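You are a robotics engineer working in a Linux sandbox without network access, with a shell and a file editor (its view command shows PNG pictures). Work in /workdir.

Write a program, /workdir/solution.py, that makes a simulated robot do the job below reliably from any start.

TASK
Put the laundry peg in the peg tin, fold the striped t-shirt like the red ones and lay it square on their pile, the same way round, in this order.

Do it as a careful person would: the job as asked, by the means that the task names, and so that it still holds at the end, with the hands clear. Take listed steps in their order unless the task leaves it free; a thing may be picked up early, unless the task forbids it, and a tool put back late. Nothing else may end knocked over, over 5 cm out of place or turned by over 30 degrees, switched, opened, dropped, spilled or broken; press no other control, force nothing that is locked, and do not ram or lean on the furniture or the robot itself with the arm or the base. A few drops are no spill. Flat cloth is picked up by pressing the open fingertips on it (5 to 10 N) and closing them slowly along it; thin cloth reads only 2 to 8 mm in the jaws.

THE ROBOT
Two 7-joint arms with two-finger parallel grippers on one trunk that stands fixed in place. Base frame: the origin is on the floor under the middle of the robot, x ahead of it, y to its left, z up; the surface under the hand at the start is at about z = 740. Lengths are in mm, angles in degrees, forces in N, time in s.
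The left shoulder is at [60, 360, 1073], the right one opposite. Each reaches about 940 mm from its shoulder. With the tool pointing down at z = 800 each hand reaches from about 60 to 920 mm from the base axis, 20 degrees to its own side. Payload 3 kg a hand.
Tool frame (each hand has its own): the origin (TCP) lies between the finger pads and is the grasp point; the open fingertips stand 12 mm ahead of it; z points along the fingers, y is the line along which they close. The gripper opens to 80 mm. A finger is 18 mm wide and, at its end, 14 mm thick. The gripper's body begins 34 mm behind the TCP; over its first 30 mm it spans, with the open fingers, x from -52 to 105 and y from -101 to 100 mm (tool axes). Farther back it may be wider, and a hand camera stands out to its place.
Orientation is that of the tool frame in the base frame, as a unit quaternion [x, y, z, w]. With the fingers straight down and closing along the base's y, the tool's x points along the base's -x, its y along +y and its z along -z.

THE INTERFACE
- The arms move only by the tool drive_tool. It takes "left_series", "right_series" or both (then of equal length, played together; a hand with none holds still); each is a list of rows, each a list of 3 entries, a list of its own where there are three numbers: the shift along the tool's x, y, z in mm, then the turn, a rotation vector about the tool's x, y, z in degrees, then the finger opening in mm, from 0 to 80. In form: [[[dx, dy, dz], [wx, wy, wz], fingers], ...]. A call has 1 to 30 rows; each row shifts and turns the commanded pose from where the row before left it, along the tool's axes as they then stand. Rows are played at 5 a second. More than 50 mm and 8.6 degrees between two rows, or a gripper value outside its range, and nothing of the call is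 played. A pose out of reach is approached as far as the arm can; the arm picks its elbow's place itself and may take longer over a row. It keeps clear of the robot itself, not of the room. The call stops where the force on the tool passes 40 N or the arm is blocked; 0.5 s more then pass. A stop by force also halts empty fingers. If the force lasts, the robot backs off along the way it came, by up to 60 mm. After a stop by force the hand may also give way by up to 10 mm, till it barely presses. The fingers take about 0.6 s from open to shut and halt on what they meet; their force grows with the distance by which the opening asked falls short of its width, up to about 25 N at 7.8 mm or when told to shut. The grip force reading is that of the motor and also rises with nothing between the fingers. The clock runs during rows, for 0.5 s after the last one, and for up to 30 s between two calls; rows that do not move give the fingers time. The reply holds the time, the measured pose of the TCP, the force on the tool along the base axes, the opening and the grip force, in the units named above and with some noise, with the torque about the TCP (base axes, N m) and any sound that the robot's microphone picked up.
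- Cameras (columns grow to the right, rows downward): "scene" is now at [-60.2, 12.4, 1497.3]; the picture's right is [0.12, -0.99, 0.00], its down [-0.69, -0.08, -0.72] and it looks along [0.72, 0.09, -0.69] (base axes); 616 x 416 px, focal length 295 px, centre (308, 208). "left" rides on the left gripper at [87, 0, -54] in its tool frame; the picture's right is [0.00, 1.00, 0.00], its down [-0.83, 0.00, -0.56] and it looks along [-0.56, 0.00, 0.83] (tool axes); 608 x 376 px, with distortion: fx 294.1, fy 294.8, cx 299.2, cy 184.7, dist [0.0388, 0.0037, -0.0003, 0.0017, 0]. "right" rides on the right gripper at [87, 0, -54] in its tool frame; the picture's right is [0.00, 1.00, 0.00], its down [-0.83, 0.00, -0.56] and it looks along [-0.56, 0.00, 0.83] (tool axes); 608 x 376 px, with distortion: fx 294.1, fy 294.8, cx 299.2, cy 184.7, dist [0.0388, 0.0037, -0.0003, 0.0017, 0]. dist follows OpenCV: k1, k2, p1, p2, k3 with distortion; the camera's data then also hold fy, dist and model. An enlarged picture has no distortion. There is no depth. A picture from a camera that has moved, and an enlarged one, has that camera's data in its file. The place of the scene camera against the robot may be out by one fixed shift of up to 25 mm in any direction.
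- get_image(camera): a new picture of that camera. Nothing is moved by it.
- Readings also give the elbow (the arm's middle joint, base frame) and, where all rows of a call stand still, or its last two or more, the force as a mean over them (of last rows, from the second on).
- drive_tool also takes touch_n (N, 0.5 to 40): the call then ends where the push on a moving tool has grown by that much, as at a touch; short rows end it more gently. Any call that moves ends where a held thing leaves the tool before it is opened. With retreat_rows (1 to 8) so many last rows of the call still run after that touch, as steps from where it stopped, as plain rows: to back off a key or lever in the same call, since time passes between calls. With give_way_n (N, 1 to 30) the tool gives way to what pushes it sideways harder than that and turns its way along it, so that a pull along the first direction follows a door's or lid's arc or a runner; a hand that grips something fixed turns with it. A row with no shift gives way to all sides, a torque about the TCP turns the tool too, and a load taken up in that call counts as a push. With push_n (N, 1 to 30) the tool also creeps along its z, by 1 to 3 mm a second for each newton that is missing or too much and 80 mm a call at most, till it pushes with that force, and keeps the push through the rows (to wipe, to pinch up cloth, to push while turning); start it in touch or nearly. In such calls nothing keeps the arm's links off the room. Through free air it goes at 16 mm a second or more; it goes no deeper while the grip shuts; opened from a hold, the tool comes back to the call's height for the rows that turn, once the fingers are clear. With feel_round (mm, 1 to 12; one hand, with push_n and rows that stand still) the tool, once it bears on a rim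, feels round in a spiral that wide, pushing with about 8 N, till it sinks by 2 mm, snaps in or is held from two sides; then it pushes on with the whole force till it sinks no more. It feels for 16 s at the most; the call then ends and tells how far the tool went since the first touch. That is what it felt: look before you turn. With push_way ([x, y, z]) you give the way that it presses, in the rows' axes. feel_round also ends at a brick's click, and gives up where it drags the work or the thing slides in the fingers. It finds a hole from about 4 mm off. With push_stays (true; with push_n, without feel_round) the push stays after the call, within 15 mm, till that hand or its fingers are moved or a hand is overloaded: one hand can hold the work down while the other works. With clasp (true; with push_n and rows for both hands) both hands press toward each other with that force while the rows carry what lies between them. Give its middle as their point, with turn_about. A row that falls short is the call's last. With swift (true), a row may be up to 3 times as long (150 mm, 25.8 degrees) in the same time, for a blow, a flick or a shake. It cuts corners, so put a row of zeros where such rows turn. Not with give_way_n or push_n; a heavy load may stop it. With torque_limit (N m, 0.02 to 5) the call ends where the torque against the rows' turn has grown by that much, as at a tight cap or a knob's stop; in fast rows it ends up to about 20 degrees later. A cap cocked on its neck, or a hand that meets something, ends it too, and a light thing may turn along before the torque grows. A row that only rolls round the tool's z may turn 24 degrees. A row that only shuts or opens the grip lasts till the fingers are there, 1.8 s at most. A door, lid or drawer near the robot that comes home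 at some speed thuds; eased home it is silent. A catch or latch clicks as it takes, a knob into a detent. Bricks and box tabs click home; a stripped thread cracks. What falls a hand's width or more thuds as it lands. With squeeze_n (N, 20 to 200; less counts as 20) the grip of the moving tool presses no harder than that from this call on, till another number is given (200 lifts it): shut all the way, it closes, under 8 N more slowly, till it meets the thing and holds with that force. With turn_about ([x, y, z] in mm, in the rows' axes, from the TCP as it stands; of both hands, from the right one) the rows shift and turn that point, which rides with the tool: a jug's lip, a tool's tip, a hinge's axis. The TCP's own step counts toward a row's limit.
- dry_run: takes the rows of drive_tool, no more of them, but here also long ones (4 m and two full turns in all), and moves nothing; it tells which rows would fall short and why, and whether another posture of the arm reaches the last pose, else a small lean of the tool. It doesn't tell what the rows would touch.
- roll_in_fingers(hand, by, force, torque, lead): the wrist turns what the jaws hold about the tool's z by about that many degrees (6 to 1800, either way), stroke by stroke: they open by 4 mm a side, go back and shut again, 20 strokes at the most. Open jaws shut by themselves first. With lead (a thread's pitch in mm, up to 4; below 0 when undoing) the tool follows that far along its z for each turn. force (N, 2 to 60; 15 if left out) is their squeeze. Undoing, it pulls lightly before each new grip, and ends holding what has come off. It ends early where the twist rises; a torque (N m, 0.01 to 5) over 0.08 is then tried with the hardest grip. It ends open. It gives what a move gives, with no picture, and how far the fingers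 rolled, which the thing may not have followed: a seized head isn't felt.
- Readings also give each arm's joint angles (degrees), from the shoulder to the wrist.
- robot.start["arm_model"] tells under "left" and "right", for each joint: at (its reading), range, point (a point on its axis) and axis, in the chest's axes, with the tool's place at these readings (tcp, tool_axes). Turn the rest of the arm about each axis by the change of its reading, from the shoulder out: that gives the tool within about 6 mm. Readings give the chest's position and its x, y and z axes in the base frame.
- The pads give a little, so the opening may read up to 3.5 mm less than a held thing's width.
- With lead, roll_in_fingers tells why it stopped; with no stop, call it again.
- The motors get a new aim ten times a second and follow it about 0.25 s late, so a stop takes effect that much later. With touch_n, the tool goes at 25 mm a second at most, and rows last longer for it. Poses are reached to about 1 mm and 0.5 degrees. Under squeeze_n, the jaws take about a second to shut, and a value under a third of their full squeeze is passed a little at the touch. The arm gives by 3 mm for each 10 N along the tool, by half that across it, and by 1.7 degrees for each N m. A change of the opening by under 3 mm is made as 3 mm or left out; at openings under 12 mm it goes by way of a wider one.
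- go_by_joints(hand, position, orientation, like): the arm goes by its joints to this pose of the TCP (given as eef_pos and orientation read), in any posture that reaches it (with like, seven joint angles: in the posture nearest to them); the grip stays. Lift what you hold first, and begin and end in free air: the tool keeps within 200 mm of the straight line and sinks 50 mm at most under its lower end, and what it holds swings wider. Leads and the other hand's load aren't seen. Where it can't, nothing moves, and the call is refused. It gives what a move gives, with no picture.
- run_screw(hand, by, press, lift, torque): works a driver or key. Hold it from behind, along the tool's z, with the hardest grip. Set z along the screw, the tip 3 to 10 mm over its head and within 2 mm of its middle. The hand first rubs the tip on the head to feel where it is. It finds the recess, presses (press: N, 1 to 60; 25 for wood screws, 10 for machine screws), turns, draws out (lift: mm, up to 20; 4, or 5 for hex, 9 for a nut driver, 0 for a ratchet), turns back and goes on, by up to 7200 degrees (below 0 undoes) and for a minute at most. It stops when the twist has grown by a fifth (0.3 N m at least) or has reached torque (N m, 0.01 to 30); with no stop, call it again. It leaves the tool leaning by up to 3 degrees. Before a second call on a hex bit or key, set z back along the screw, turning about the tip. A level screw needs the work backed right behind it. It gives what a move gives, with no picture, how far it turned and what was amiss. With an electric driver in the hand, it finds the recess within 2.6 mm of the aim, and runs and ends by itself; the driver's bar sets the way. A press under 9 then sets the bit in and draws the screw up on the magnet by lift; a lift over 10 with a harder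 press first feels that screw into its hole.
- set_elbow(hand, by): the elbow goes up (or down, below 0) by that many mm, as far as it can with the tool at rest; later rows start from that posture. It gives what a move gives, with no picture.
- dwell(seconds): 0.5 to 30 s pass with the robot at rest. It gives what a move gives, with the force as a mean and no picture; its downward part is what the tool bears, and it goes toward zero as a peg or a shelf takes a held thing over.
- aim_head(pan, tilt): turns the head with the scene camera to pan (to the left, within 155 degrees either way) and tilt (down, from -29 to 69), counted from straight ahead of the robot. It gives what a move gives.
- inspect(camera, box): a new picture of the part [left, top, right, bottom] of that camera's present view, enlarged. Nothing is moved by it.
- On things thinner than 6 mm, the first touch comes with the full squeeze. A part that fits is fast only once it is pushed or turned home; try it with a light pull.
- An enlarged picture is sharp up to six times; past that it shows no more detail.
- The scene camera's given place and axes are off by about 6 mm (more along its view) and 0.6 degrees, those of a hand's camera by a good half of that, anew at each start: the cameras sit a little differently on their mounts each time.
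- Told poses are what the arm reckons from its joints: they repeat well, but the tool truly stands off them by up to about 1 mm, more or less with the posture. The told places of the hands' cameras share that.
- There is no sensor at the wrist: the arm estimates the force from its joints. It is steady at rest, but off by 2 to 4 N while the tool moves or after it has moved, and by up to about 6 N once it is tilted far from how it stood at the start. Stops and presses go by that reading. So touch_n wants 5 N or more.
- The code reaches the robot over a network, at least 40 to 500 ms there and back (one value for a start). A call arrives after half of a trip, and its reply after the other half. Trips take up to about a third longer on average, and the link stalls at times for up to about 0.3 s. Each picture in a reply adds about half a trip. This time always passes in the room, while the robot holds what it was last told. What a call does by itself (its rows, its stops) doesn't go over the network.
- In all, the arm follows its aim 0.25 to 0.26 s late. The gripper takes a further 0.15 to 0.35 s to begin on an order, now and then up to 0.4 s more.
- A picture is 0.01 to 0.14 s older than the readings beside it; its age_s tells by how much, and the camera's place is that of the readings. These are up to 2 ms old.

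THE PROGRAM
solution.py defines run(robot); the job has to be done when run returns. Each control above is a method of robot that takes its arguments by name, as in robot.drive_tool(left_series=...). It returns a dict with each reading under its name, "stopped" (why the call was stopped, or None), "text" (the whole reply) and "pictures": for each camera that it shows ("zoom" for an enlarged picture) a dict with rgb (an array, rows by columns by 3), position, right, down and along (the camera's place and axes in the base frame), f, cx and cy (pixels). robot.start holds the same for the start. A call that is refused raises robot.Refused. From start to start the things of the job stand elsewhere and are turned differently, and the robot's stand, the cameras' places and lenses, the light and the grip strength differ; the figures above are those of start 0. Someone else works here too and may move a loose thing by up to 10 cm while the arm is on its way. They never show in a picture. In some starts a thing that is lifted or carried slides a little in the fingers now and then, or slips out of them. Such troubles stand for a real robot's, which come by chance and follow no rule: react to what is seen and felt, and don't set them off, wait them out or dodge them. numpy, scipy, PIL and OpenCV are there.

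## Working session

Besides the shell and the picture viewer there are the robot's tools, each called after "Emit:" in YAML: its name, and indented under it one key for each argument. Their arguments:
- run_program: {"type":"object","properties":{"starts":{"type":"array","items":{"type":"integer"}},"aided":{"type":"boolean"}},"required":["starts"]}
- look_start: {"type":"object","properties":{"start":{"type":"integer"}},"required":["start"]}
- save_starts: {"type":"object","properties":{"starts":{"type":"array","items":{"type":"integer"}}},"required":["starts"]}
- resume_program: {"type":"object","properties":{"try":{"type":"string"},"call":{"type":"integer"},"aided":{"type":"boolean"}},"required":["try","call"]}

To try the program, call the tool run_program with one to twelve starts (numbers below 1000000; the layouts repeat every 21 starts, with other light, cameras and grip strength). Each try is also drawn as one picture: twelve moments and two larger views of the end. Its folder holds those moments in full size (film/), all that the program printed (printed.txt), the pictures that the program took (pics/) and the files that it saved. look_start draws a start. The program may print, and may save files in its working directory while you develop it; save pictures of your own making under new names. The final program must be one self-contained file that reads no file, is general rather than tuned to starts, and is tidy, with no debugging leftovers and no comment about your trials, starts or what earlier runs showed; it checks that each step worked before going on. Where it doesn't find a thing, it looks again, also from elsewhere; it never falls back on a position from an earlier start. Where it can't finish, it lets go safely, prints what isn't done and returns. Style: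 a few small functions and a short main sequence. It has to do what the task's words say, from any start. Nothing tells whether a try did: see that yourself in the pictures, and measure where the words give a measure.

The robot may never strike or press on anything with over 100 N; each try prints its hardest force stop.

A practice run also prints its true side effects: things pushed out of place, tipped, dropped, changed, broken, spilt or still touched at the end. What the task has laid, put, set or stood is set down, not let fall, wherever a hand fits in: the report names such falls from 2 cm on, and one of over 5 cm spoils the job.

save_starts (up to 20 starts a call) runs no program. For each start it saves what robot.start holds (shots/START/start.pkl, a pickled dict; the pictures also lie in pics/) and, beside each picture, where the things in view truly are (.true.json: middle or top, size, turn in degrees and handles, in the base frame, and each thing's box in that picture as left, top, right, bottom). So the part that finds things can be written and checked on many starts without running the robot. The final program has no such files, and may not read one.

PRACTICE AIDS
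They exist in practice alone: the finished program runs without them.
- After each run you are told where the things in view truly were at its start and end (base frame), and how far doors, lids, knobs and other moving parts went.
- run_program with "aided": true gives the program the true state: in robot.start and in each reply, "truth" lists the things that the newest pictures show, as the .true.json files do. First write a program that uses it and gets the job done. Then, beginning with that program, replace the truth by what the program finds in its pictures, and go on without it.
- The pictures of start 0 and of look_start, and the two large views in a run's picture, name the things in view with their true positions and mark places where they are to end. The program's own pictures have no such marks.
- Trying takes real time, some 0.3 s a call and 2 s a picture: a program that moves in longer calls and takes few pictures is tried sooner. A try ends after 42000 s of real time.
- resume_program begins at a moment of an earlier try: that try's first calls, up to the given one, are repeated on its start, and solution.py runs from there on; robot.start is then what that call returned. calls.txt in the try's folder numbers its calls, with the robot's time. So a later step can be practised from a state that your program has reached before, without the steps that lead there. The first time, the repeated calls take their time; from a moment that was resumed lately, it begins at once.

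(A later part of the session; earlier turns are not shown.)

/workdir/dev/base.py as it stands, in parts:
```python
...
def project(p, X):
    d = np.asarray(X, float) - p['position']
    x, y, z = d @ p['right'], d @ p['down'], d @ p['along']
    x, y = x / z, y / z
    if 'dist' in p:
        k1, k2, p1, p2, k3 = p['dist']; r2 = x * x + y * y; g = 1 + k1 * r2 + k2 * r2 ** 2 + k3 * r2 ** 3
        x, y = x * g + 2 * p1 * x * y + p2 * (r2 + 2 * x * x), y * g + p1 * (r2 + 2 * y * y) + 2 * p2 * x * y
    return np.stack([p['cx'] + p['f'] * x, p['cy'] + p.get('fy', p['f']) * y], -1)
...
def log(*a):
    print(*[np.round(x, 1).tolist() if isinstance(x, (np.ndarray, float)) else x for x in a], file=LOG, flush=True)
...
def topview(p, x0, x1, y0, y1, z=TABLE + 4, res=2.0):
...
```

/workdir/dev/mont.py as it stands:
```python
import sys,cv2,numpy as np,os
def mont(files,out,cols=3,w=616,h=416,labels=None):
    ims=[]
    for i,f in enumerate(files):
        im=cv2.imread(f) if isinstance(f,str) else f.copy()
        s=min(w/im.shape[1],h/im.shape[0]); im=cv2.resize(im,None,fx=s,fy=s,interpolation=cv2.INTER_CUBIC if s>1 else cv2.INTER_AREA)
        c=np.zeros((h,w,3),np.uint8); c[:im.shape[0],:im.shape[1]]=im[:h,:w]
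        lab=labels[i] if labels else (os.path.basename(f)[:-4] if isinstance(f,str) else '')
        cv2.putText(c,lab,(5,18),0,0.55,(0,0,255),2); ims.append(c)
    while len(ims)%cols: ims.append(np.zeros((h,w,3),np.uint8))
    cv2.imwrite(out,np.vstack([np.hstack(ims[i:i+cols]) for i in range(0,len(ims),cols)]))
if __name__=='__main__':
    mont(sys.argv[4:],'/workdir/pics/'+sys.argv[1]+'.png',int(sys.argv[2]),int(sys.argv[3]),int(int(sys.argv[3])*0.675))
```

View /workdir/pics/diag.png

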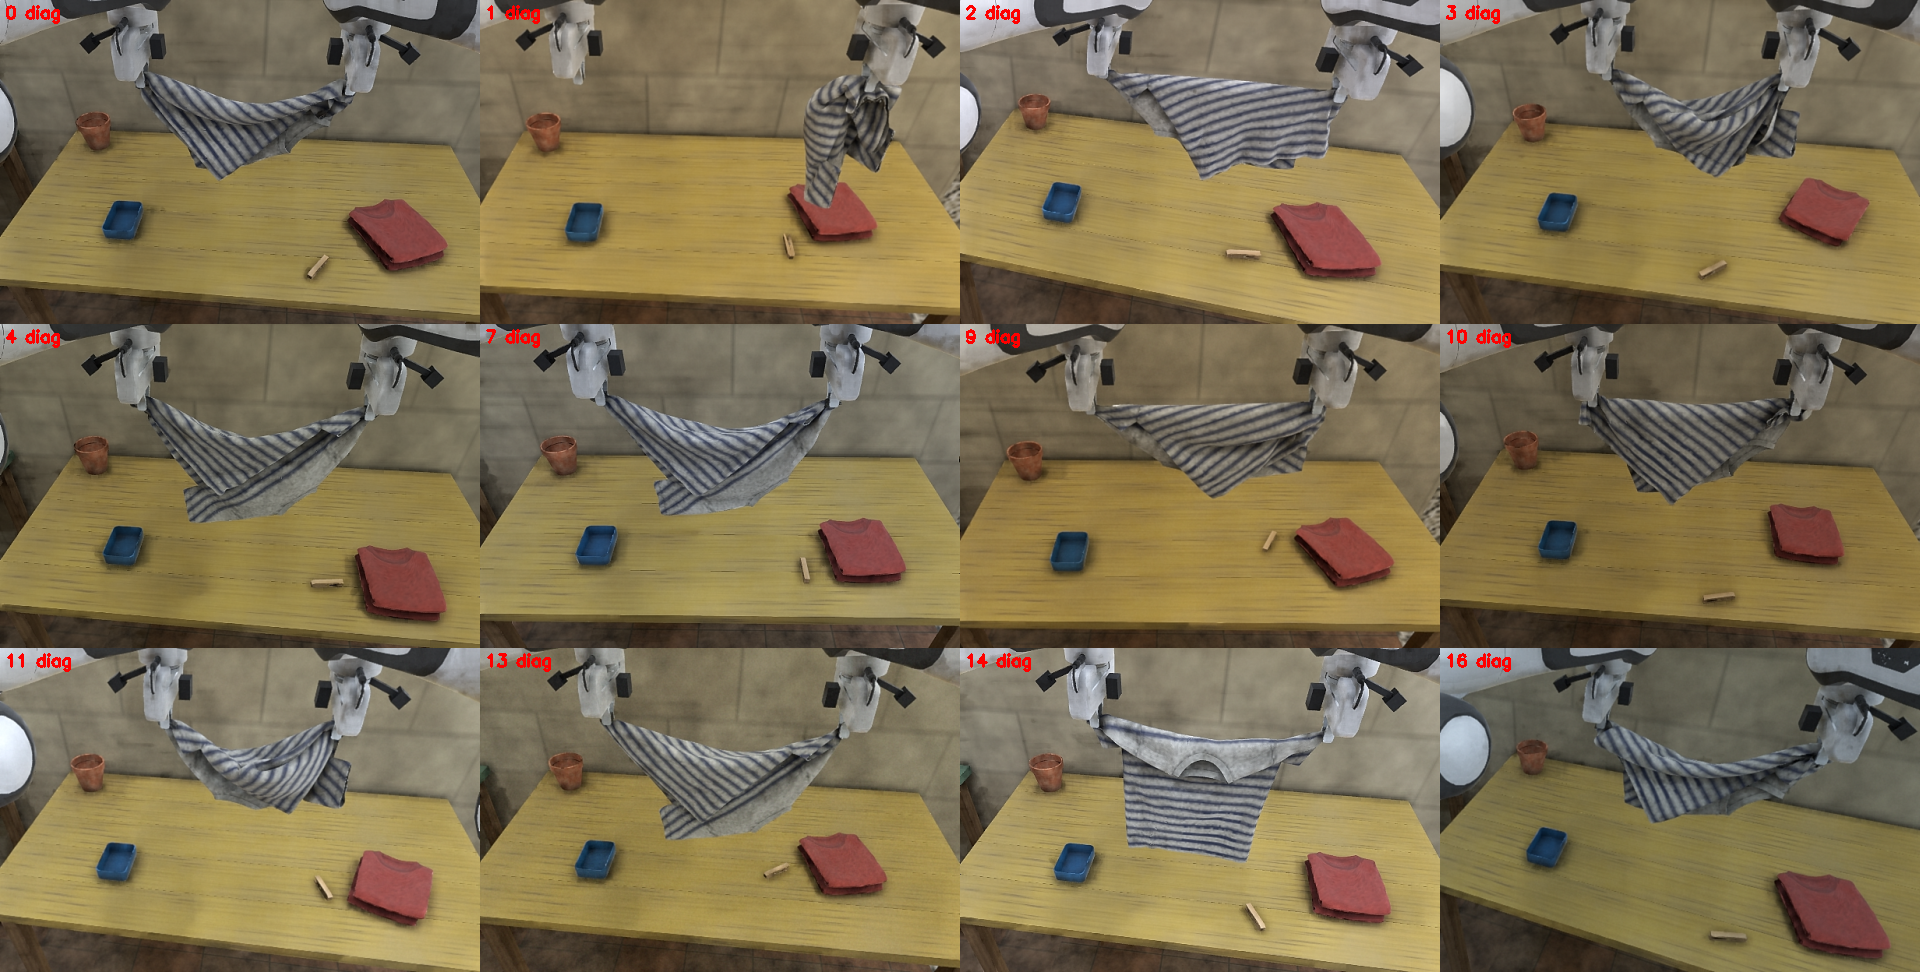

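View /workdir/pics/tail1.png

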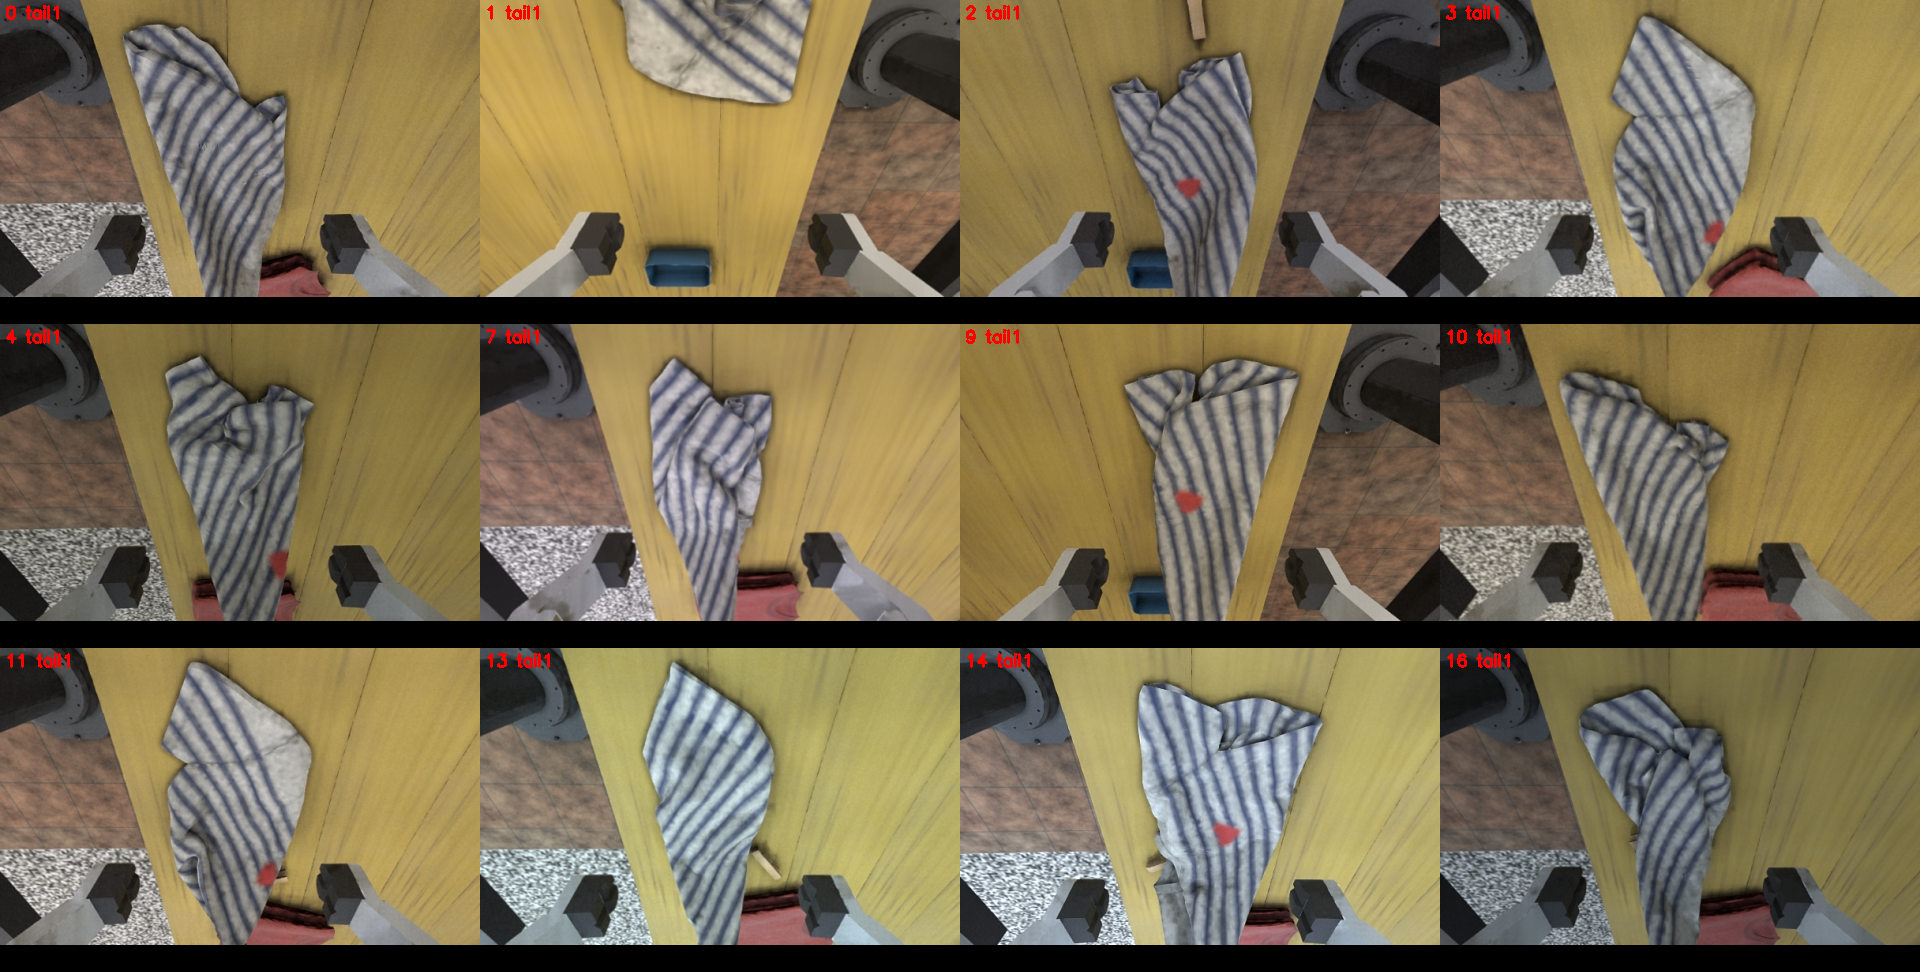

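View /workdir/pics/diaglaid.png

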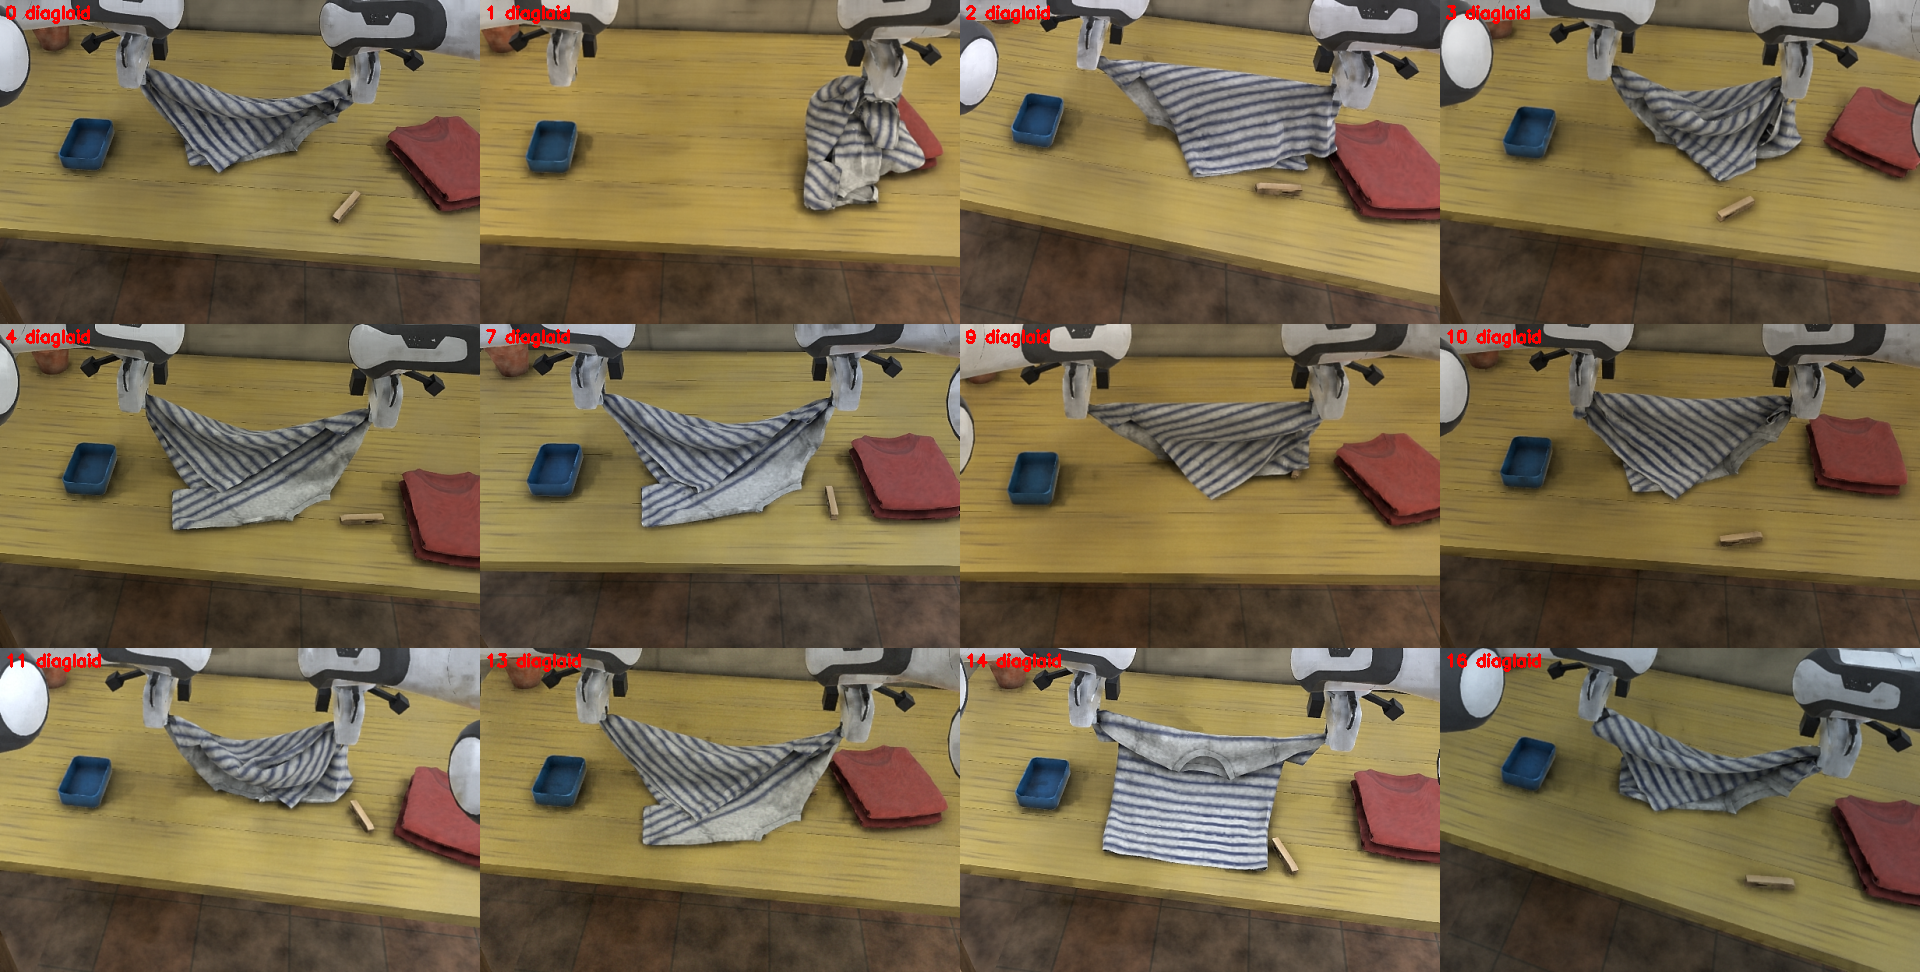

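```bash
cd /workdir; cat > /tmp/v.py <<'EOF'
import os; os.chdir('/tmp')
exec(open('/workdir/dev/base.py').read())
ims=[]
for s in [0,3,13,14]:
    p,t,L=pickle.load(open(f'/workdir/runs/006_start{s}/flat_top.pkl','rb'))
    im,ok,X=topview(p,440,960,-320,340,res=0.75)
    im=im[:,:,::-1].copy()
    for c in t['own_corners']+[t['neck']]: cv2.circle(im,(int((c[1]+320)/.75),int((c[0]-440)/.75)),4,(0,0,255),1)
    for y in range(-300,340,100): cv2.line(im,(int((y+320)/.75),0),(int((y+320)/.75),15),(0,255,0),1)
    for x in range(500,960,100): cv2.line(im,(0,int((x-440)/.75)),(15,int((x-440)/.75)),(0,255,0),1)
    ims.append(im); print(t)
cv2.imwrite('/workdir/pics/a.png',np.vstack([np.hstack(ims[:2]),np.hstack(ims[2:])]))
EOF
python3 /tmp/v.py
```

```text
{'name': 'striped t-shirt', 'centre': [666.0, 11.0, 747.0], 'corners': [[527.0, -146.0, 763.0], [904.0, -64.0, 745.0], [750.0, 253.0, 750.0], [496.0, 183.0, 735.0]], 'top_z': 783.0, 'own_corners': [[504.0, 183.0, 726.0], [729.0, 236.0, 742.0], [897.0, -72.0, 747.0], [533.0, -128.0, 743.0]], 'lies_open': 0.81, 'neck': [661.0, -160.0, 759.0]}
{'name': 'striped t-shirt', 'centre': [610.0, -2.0, 748.0], 'corners': [[778.0, -181.0, 752.0], [820.0, 132.0, 742.0], [520.0, 251.0, 748.0], [527.0, -220.0, 753.0]], 'top_z': 779.0, 'own_corners': [[820.0, 132.0, 742.0], [778.0, -181.0, 752.0], [530.0, -216.0, 752.0], [527.0, 245.0, 750.0]], 'lies_open': 0.68, 'neck': [616.0, 10.0, 746.0]}
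{'name': 'striped t-shirt', 'centre': [631.0, 8.0, 742.0], 'corners': [[844.0, -135.0, 752.0], [845.0, 186.0, 742.0], [504.0, 234.0, 731.0], [529.0, -231.0, 750.0]], 'top_z': 770.0, 'own_corners': [[845.0, 186.0, 742.0], [844.0, -135.0, 752.0], [537.0, -228.0, 752.0], [506.0, 228.0, 719.0]], 'lies_open': 0.8, 'neck': [516.0, -11.0, 712.0]}
{'name': 'striped t-shirt', 'centre': [608.0, 27.0, 742.0], 'corners': [[514.0, -229.0, 743.0], [820.0, -126.0, 742.0], [817.0, 195.0, 745.0], [515.0, 257.0, 703.0]], 'top_z': 760.0, 'own_corners': [[820.0, -126.0, 742.0], [817.0, 195.0, 745.0], [525.0, 243.0, 687.0], [514.0, -221.0, 739.0]], 'lies_open': 0.76, 'neck': [521.0, 21.0, 742.0]}
```

View /workdir/pics/a.png

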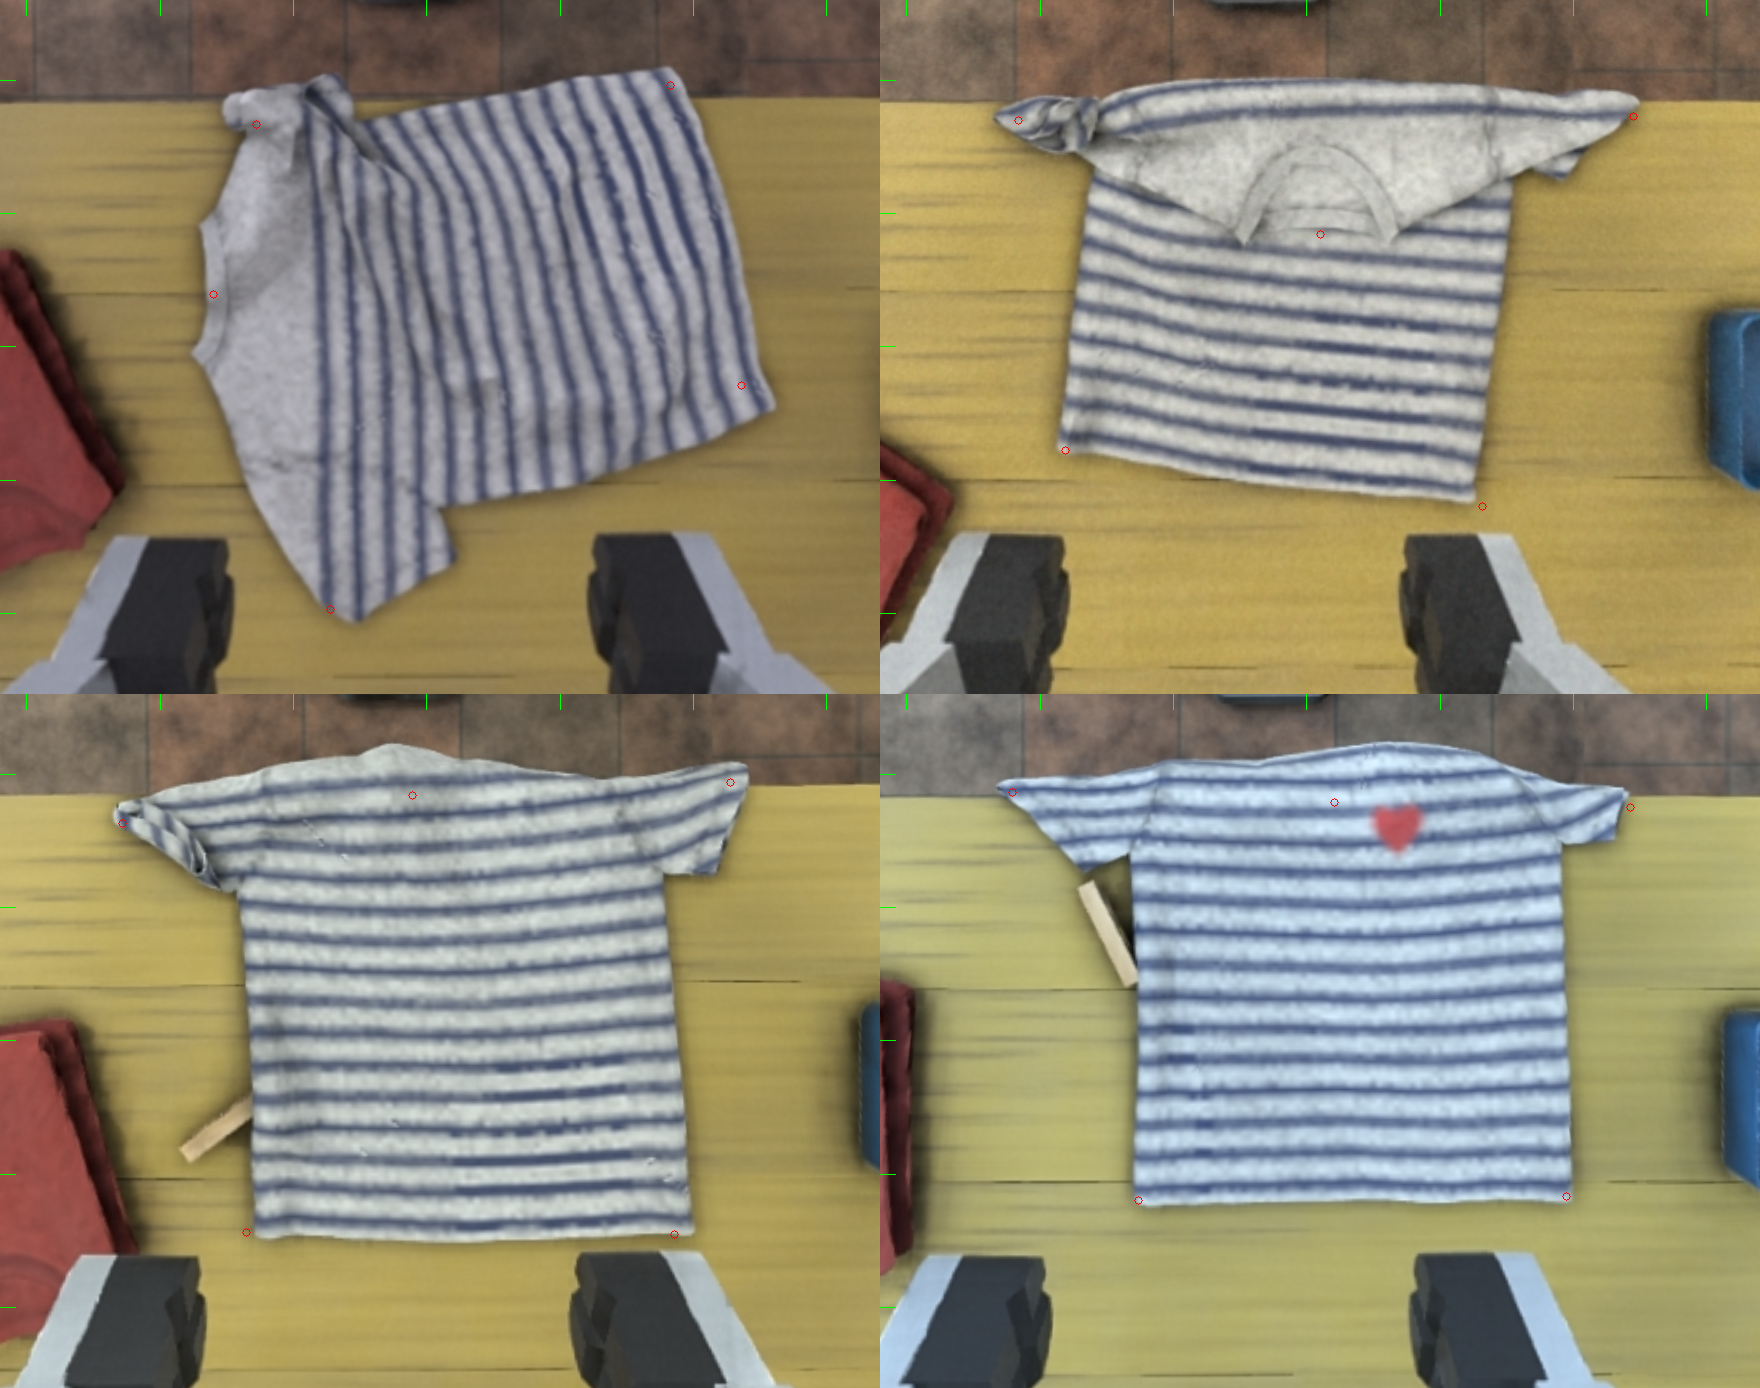

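View /workdir/pics/taut.png

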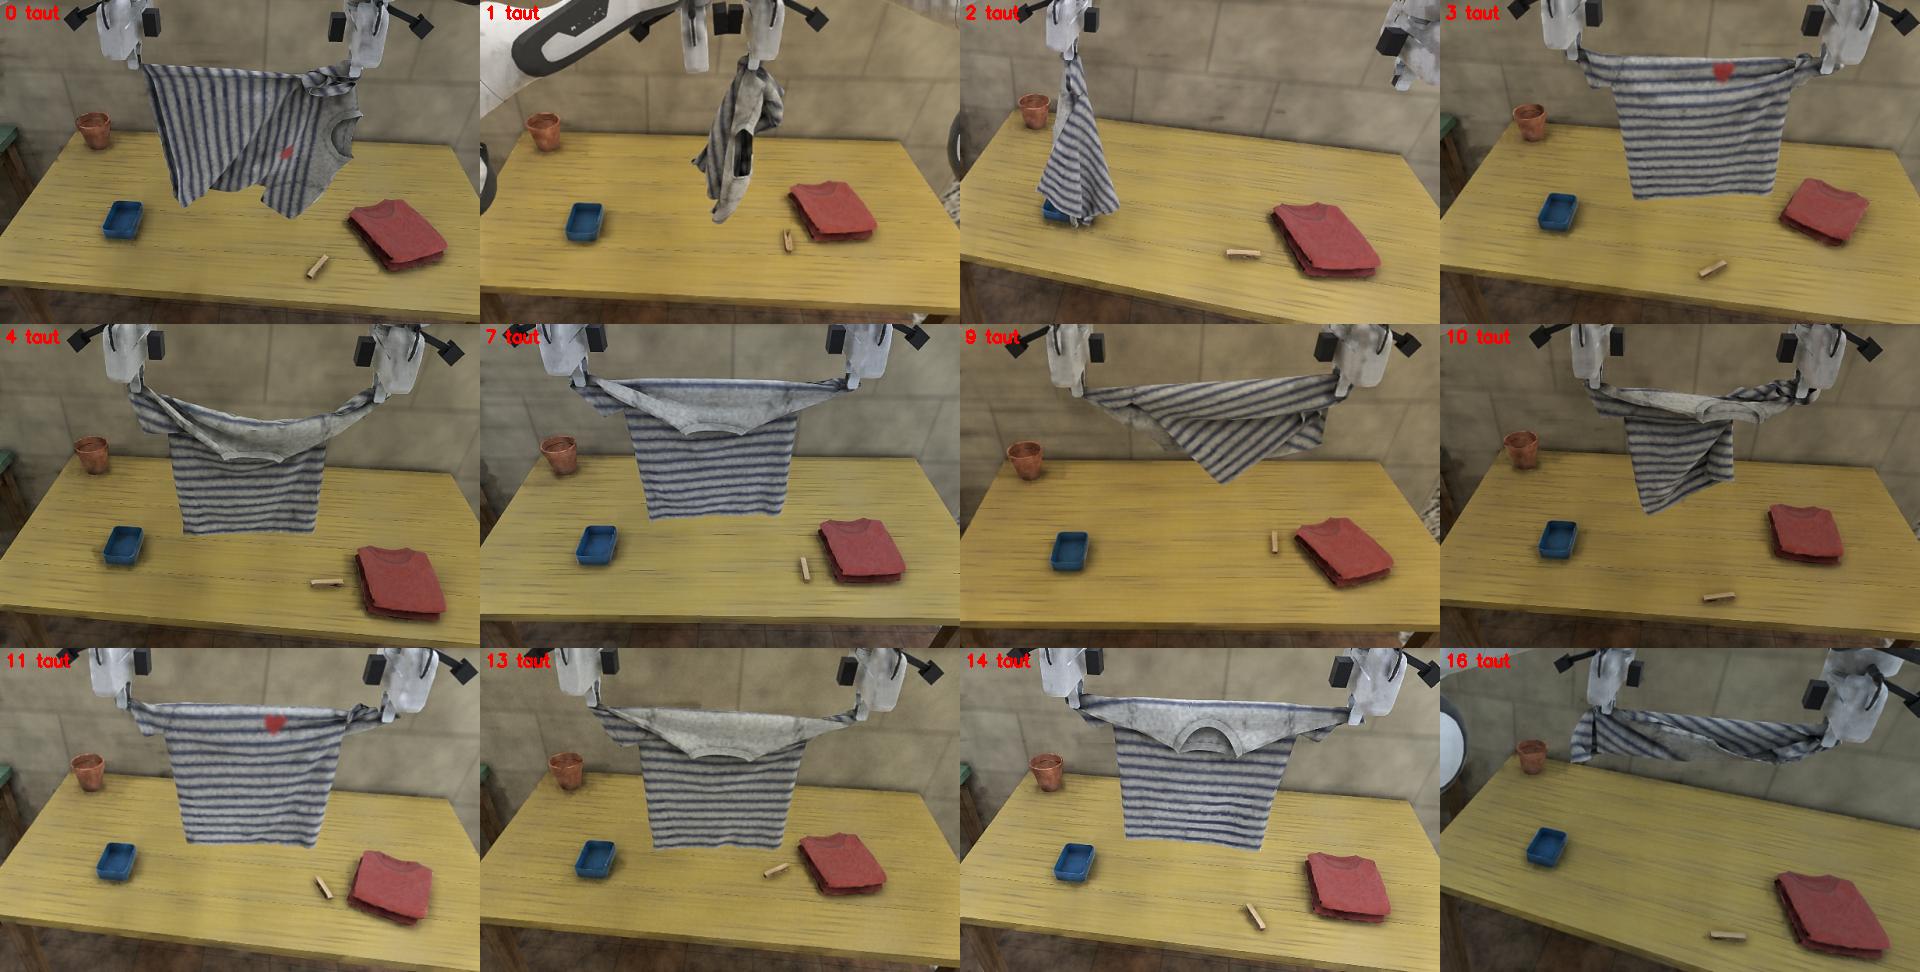

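```bash
cd /workdir; python3 dev/mont.py a 4 480 $(for s in 0 13 4 14; do ls runs/006_start$s/s*{tail0,pinch0,pinch1,pinch3}.png; done); tail -12 runs/006_start13/calls.txt | tr '\n' ';'; for s in 0 13 7 14; do grep -E "^shut|^pushed" runs/006_start$s/log.txt | sed 's/real [0-9]*//' | cut -c1-150; done
```

```text
45 78.6 s drive_tool;46 79.8 s drive_tool;47 79.9 s inspect;48 82.5 s drive_tool;49 86.5 s drive_tool;50 87.7 s drive_tool;51 89.2 s drive_tool;52 90.4 s drive_tool;53 93.5 s drive_tool;54 93.6 s inspect;55 97.5 s drive_tool;56 97.6 s get_image;pushed t 7.2  ('l', [788.4, 81.6, 782.4], [0.2, -0.9, 2.1], 59.9, 0.0) ('r', [520.1, -309.8, 1020.0], [0.0, 0.5, 2.3], 79.9, 0.0)
shut t 11.0  ('l', [788.6, 81.7, 768.2], [-0.1, 3.4, 6.1], 7.9, 19.3) ('r', [520.0, -309.8, 1020.1], [-0.1, 0.6, 2.1], 79.9, 0.1)
pushed t 26.2  ('l', [670.0, 330.4, 860.8], [0.3, -0.4, 1.3], 7.2, 17.4) ('r', [653.8, 144.1, 762.2], [0.5, 3.1, 2.3], 50.0, 0.1)
shut t 29.3  ('l', [669.9, 330.4, 860.9], [0.4, -0.4, 1.3], 7.2, 17.3) ('r', [654.3, 144.4, 756.6], [1.3, 2.4, 6.9], 7.0, 16.0)
pushed t 50.4  ('l', [585.7, 168.0, 758.6], [-0.6, 1.1, 2.2], 49.9, 0.0) ('r', [671.8, -187.6, 922.1], [0.3, -0.4, 0.5], 6.7, 14.3)
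shut t 56.5  ('l', [586.4, 167.1, 755.6], [0.6, 0.5, 6.7], 7.6, 12.9) ('r', [671.8, -187.6, 922.2], [0.2, -0.4, 0.3], 6.7, 15.3)
pushed t 80.2  ('l', [724.4, 155.7, 760.7], [1.3, 1.6, 2.2], 50.0, 0.0) ('r', [800.5, -136.2, 800.9], [0.4, 0.2, -0.1], 6.7, 14.6)
shut t 82.9  ('l', [725.0, 155.6, 756.6], [-1.4, 2.1, 6.6], 0.7, 24.9) ('r', [800.4, -136.2, 800.9], [0.4, 0.2, 0.0], 6.7, 14.4)
pushed t 8.0  ('l', [774.6, 84.5, 781.6], [-0.3, -0.5, 2.4], 60.0, 0.1) ('r', [519.9, -359.0, 1020.1], [0.2, 0.7, -1.2], 80.1, 0.0)
shut t 11.3  ('l', [774.3, 83.2, 782.1], [0.4, 0.1, 1.8], 7.0, 30.9) ('r', [519.9, -358.9, 1020.1], [0.2, 0.7, -1.2], 80.1, 0.2)
pushed t 26.0  ('l', [670.4, 279.8, 860.6], [-0.8, -0.6, -0.4], 6.6, 30.4) ('r', [639.5, 89.3, 756.3], [0.4, 0.8, 0.8], 50.0, 0.0)
shut t 27.6  ('l', [670.4, 279.8, 860.5], [-1.0, -0.4, -0.5], 6.6, 29.6) ('r', [639.6, 89.4, 756.0], [0.5, 1.5, 0.7], 3.6, 12.3)
pushed t 45.8  ('l', [630.5, 121.9, 759.5], [-1.0, -0.5, 2.5], 50.0, 0.1) ('r', [671.8, -238.5, 987.7], [1.9, -0.1, -1.2], 3.2, 10.8)
shut t 47.4  ('l', [630.5, 121.8, 759.6], [-0.6, -0.9, 2.7], 2.4, 36.2) ('r', [671.8, -238.5, 987.7], [1.9, 0.0, -1.2], 3.2, 11.0)
pushed t 68.3  ('l', [610.3, 127.7, 762.4], [-0.2, -0.4, 2.2], 50.0, 0.2) ('r', [800.0, -218.8, 799.7], [0.6, 0.2, -0.5], 3.2, 11.0)
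shut t 69.9  ('l', [610.3, 127.6, 762.6], [0.0, -0.5, 2.2], 1.9, 35.9) ('r', [800.1, -218.8, 799.7], [0.7, 0.2, -0.5], 3.2, 11.2)
pushed t 6.8  ('l', [721.2, 43.7, 773.0], [0.9, -0.3, 1.4], 60.0, 0.0) ('r', [519.9, -359.4, 1020.6], [-0.6, 0.2, 0.2], 80.0, 0.1)
shut t 9.5  ('l', [721.2, 43.8, 773.1], [0.4, 0.2, 0.8], 6.7, 31.4) ('r', [519.9, -359.4, 1020.6], [-0.5, 0.3, 0.1], 80.0, 0.0)
pushed t 23.3  ('l', [669.0, 279.2, 858.4], [0.4, -0.2, 0.0], 6.4, 29.6) ('r', [661.8, 95.2, 756.1], [-0.4, 0.0, 1.1], 49.9, 0.0)
shut t 25.7  ('l', [669.0, 279.2, 858.4], [0.2, -0.6, -0.1], 6.4, 30.1) ('r', [661.9, 95.1, 756.6], [-0.4, -0.2, 1.1], 3.5, 35.9)
pushed t 42.6  ('l', [626.1, 99.7, 754.7], [0.4, 0.6, 5.2], 50.2, 0.3) ('r', [671.0, -239.4, 967.3], [-0.4, -0.9, -0.5], 3.2, 35.9)
shut t 45.0  ('l', [626.6, 99.8, 754.5], [-0.3, -0.8, 6.0], 4.1, 35.2) ('r', [670.9, -239.4, 967.3], [-0.6, -0.8, -0.6], 3.2, 36.3)
pushed t 63.9  ('l', [616.2, 135.9, 754.2], [-1.3, -0.1, 5.8], 49.9, 0.0) ('r', [799.3, -209.1, 799.0], [-1.6, 0.0, 0.7], 3.2, 36.1)
shut t 66.5  ('l', [617.0, 136.0, 754.4], [0.7, 0.0, 6.2], 3.2, 33.6) ('r', [799.3, -209.2, 798.9], [-1.5, -0.1, 0.5], 3.2, 36.1)
shut t 10.9  ('l', [727.3, 19.4, 772.7], [-0.1, 0.9, 5.0], 8.0, 23.9) ('r', [520.5, -360.1, 1020.5], [-2.7, -1.0, -0.1], 79.9, 0.0)
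shut t 28.9  ('l', [672.4, 281.4, 859.9], [-0.1, -0.6, -0.2], 7.3, 21.6) ('r', [677.2, 108.1, 754.2], [-0.5, -1.4, 7.1], 3.9, 28.7)
shut t 50.7  ('l', [637.1, 105.6, 754.7], [1.1, 0.1, 6.6], 3.8, 29.4) ('r', [668.5, -239.9, 960.8], [-2.2, 1.1, -1.5], 3.8, 29.0)
shut t 75.4  ('l', [800.4, 246.3, 800.0], [0.5, -0.4, 0.3], 3.8, 29.0) ('r', [801.0, -187.2, 755.8], [-3.5, -2.0, 6.7], 3.9, 25.4)
```

View /workdir/pics/a.png

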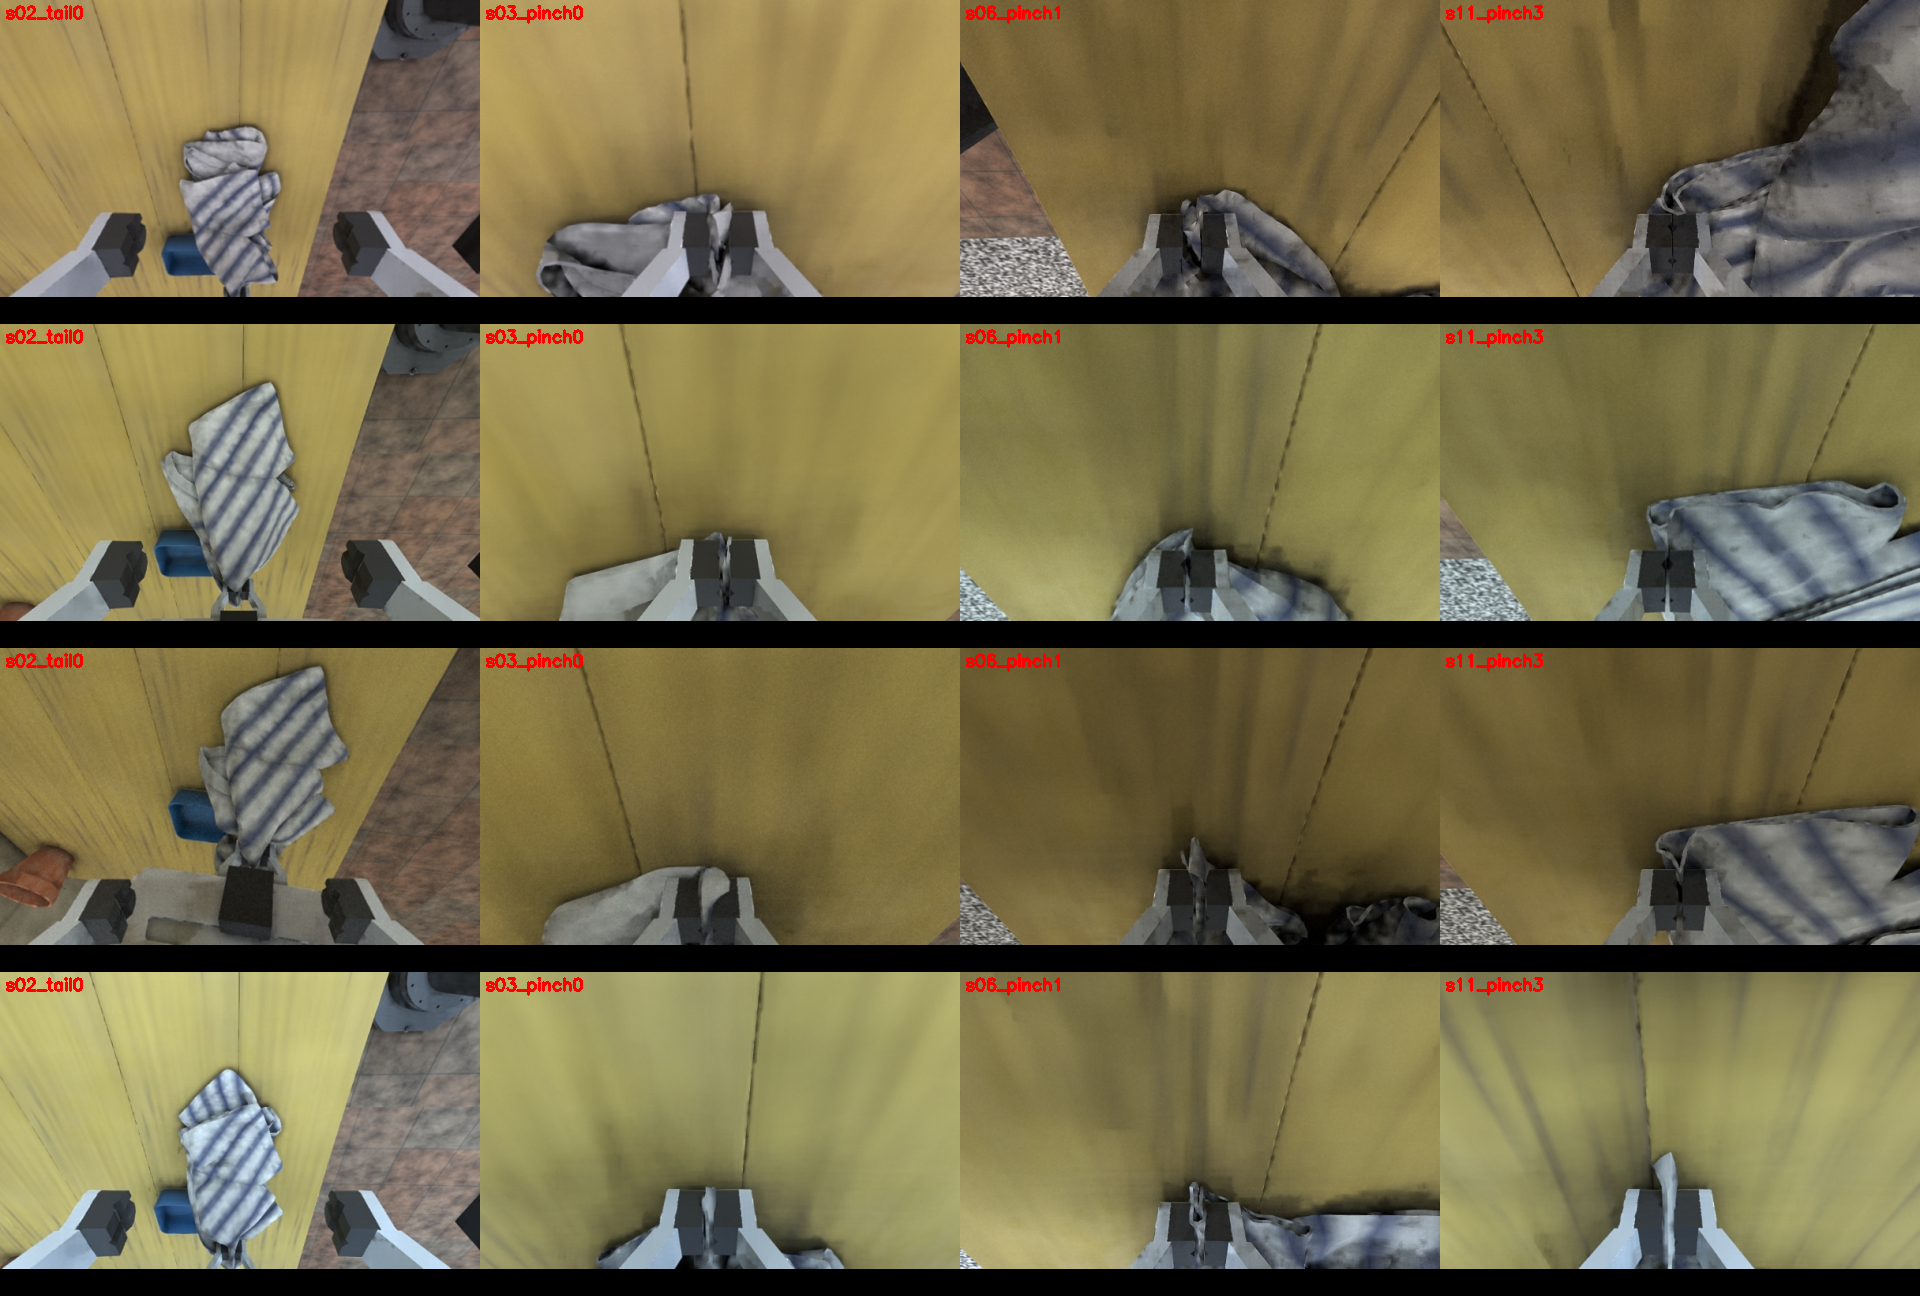

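```bash
cd /workdir; cat > /tmp/v.py <<'EOF'
import os,json; os.chdir('/tmp')
exec(open('/workdir/dev/base.py').read())
np.set_printoptions(precision=2,suppress=True,linewidth=200)
def chroma(rgb):
    f=np.log(cv2.GaussianBlur(rgb.astype(np.float32),(0,0),1.0)+4); return np.dstack([f[...,0]-f[...,1],f[...,2]-f[...,1]])
res={}
for s in range(24):
    st=pickle.load(open(f'/workdir/shots/{s}/start.pkl','rb'))
    for cam in ['scene','left','right']:
        p=st['pictures'][cam]; C=chroma(p['rgb']); T=json.load(open(f'/workdir/shots/{s}/pics/000_{cam}.true.json'))['things']
        y=(C[...,1]<-0.45)&(C[...,0]>-0.15)&(C[...,0]<0.45); tab=np.median(C[y],0); res.setdefault('table',[]).append(tab)
        for t in T:
            if 'box' not in t: continue
            l,tp,r,b=t['box']; cx,cy=(l+r)//2,(tp+b)//2
            if cam!='scene' and cy>250 or cy<8 or cx<8 or cx>600: continue
            if t['name']=='laundry peg':
                if cam=='scene': continue
                sub=C[tp:b,l:r].reshape(-1,2)-tab; sub=sub[sub[:,1]>0.25]
                if len(sub)>30: res.setdefault('peg',[]).append(np.median(sub,0))
            else:
                w,h=(r-l)//5,(b-tp)//5; sub=C[cy-h:cy+h,cx-w:cx+w].reshape(-1,2)-tab
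                if t['name'].startswith('str'):
                    o=np.argsort(sub[:,1]); res.setdefault('white',[]).append(sub[o[:len(o)//4]].mean(0)); res.setdefault('stripe',[]).append(sub[o[-len(o)//8:]].mean(0))
                else: res.setdefault(t['name'],[]).append(np.median(sub,0))
for k,v in res.items(): print(k,len(v),np.percentile(v,[0,5,50,95,100],axis=0).T.ravel())
# finger tips in normalised coordinates
ims=[]
for s in range(12):
    st=pickle.load(open(f'/workdir/shots/{s}/start.pkl','rb')); p=st['pictures']['right']
    R=Rot.from_quat(st['right_orientation']); P=np.array(st['right_eef_pos'])
    print(s,p['f'],p['cx'],p['cy'],p['rgb'].shape,R.inv().apply(p['position']-P),R.inv().apply(p['along']),project(p,P+R.apply([[9,-40,12],[9,40,12]])).ravel())
    im=p['rgb'][:,:,::-1].copy()
    for u,v in project(p,P+R.apply([[9,-40,12],[9,40,12],[9,-54,12],[9,54,12]])): cv2.circle(im,(int(u),int(v)),2,(0,0,255),-1)
    ims.append(im[240:376,60:550])
cv2.imwrite('/workdir/pics/a.png',np.vstack([np.hstack(ims[i:i+3]) for i in range(0,12,3)]))
EOF
python3 /tmp/v.py
```

```text
table 72 [ 0.02  0.07  0.14  0.19  0.23 -0.63 -0.6  -0.52 -0.46 -0.46]
white 69 [-0.15 -0.15 -0.14 -0.13 -0.13  0.5   0.5   0.52  0.54  0.58]
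stripe 69 [-0.2  -0.19 -0.17 -0.14 -0.14  0.56  0.56  0.66  0.7   0.73]
folded red t-shirt 64 [0.48 0.48 0.52 0.58 0.59 0.44 0.45 0.47 0.49 0.49]
peg tin 49 [-0.74 -0.73 -0.68 -0.55 -0.51  0.79  0.83  0.87  0.89  0.9 ]
peg 22 [-0.13 -0.    0.01  0.02  0.02  0.26  0.26  0.27  0.3   0.51]
0 294.1 299.2 184.7 (376, 608, 3) [ 87.4  -0.1 -53.6] [-0.56  0.    0.83] [178.96 269.74 420.63 269.56]
1 294.1 299.2 184.7 (376, 608, 3) [ 85.9   0.8 -53.3] [-0.56  0.    0.83] [174.85 266.69 419.04 266.68]
2 294.1 299.2 184.7 (376, 608, 3) [ 85.   -0.7 -52.1] [-0.56 -0.    0.83] [178.09 267.85 426.28 268.23]
3 294.1 299.2 184.7 (376, 608, 3) [ 87.4  -0.3 -53.7] [-0.56 -0.    0.83] [180.25 269.11 421.66 269.24]
4 294.1 299.2 184.7 (376, 608, 3) [ 87.61  -0.68 -53.32] [-0.56 -0.    0.83] [180.86 269.86 422.7  270.24]
5 294.1 299.2 184.7 (376, 608, 3) [ 86.3   -0.57 -53.4 ] [-0.56  0.    0.83] [179.56 266.83 422.93 266.86]
6 294.1 299.2 184.7 (376, 608, 3) [ 86.39   0.63 -53.37] [-0.56  0.    0.83] [175.3  267.51 418.71 267.91]
7 294.1 299.2 184.7 (376, 608, 3) [ 86.9    0.43 -53.6 ] [-0.56  0.    0.83] [176.64 267.77 418.78 267.78]
8 294.1 299.2 184.7 (376, 608, 3) [ 86.2    0.43 -53.7 ] [-0.56  0.    0.83] [175.9  266.79 418.96 266.98]
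9 294.1 299.2 184.7 (376, 608, 3) [ 87.31   0.44 -53.53] [-0.56  0.    0.83] [176.56 268.77 418.29 268.77]
10 294.1 299.2 184.7 (376, 608, 3) [ 87.01  -0.63 -53.43] [-0.56 -0.    0.83] [180.54 268.71 422.96 268.54]
11 294.1 299.2 184.7 (376, 608, 3) [ 86.9    0.43 -53.3 ] [-0.56  0.    0.83] [176.68 268.67 419.51 268.9 ]
```

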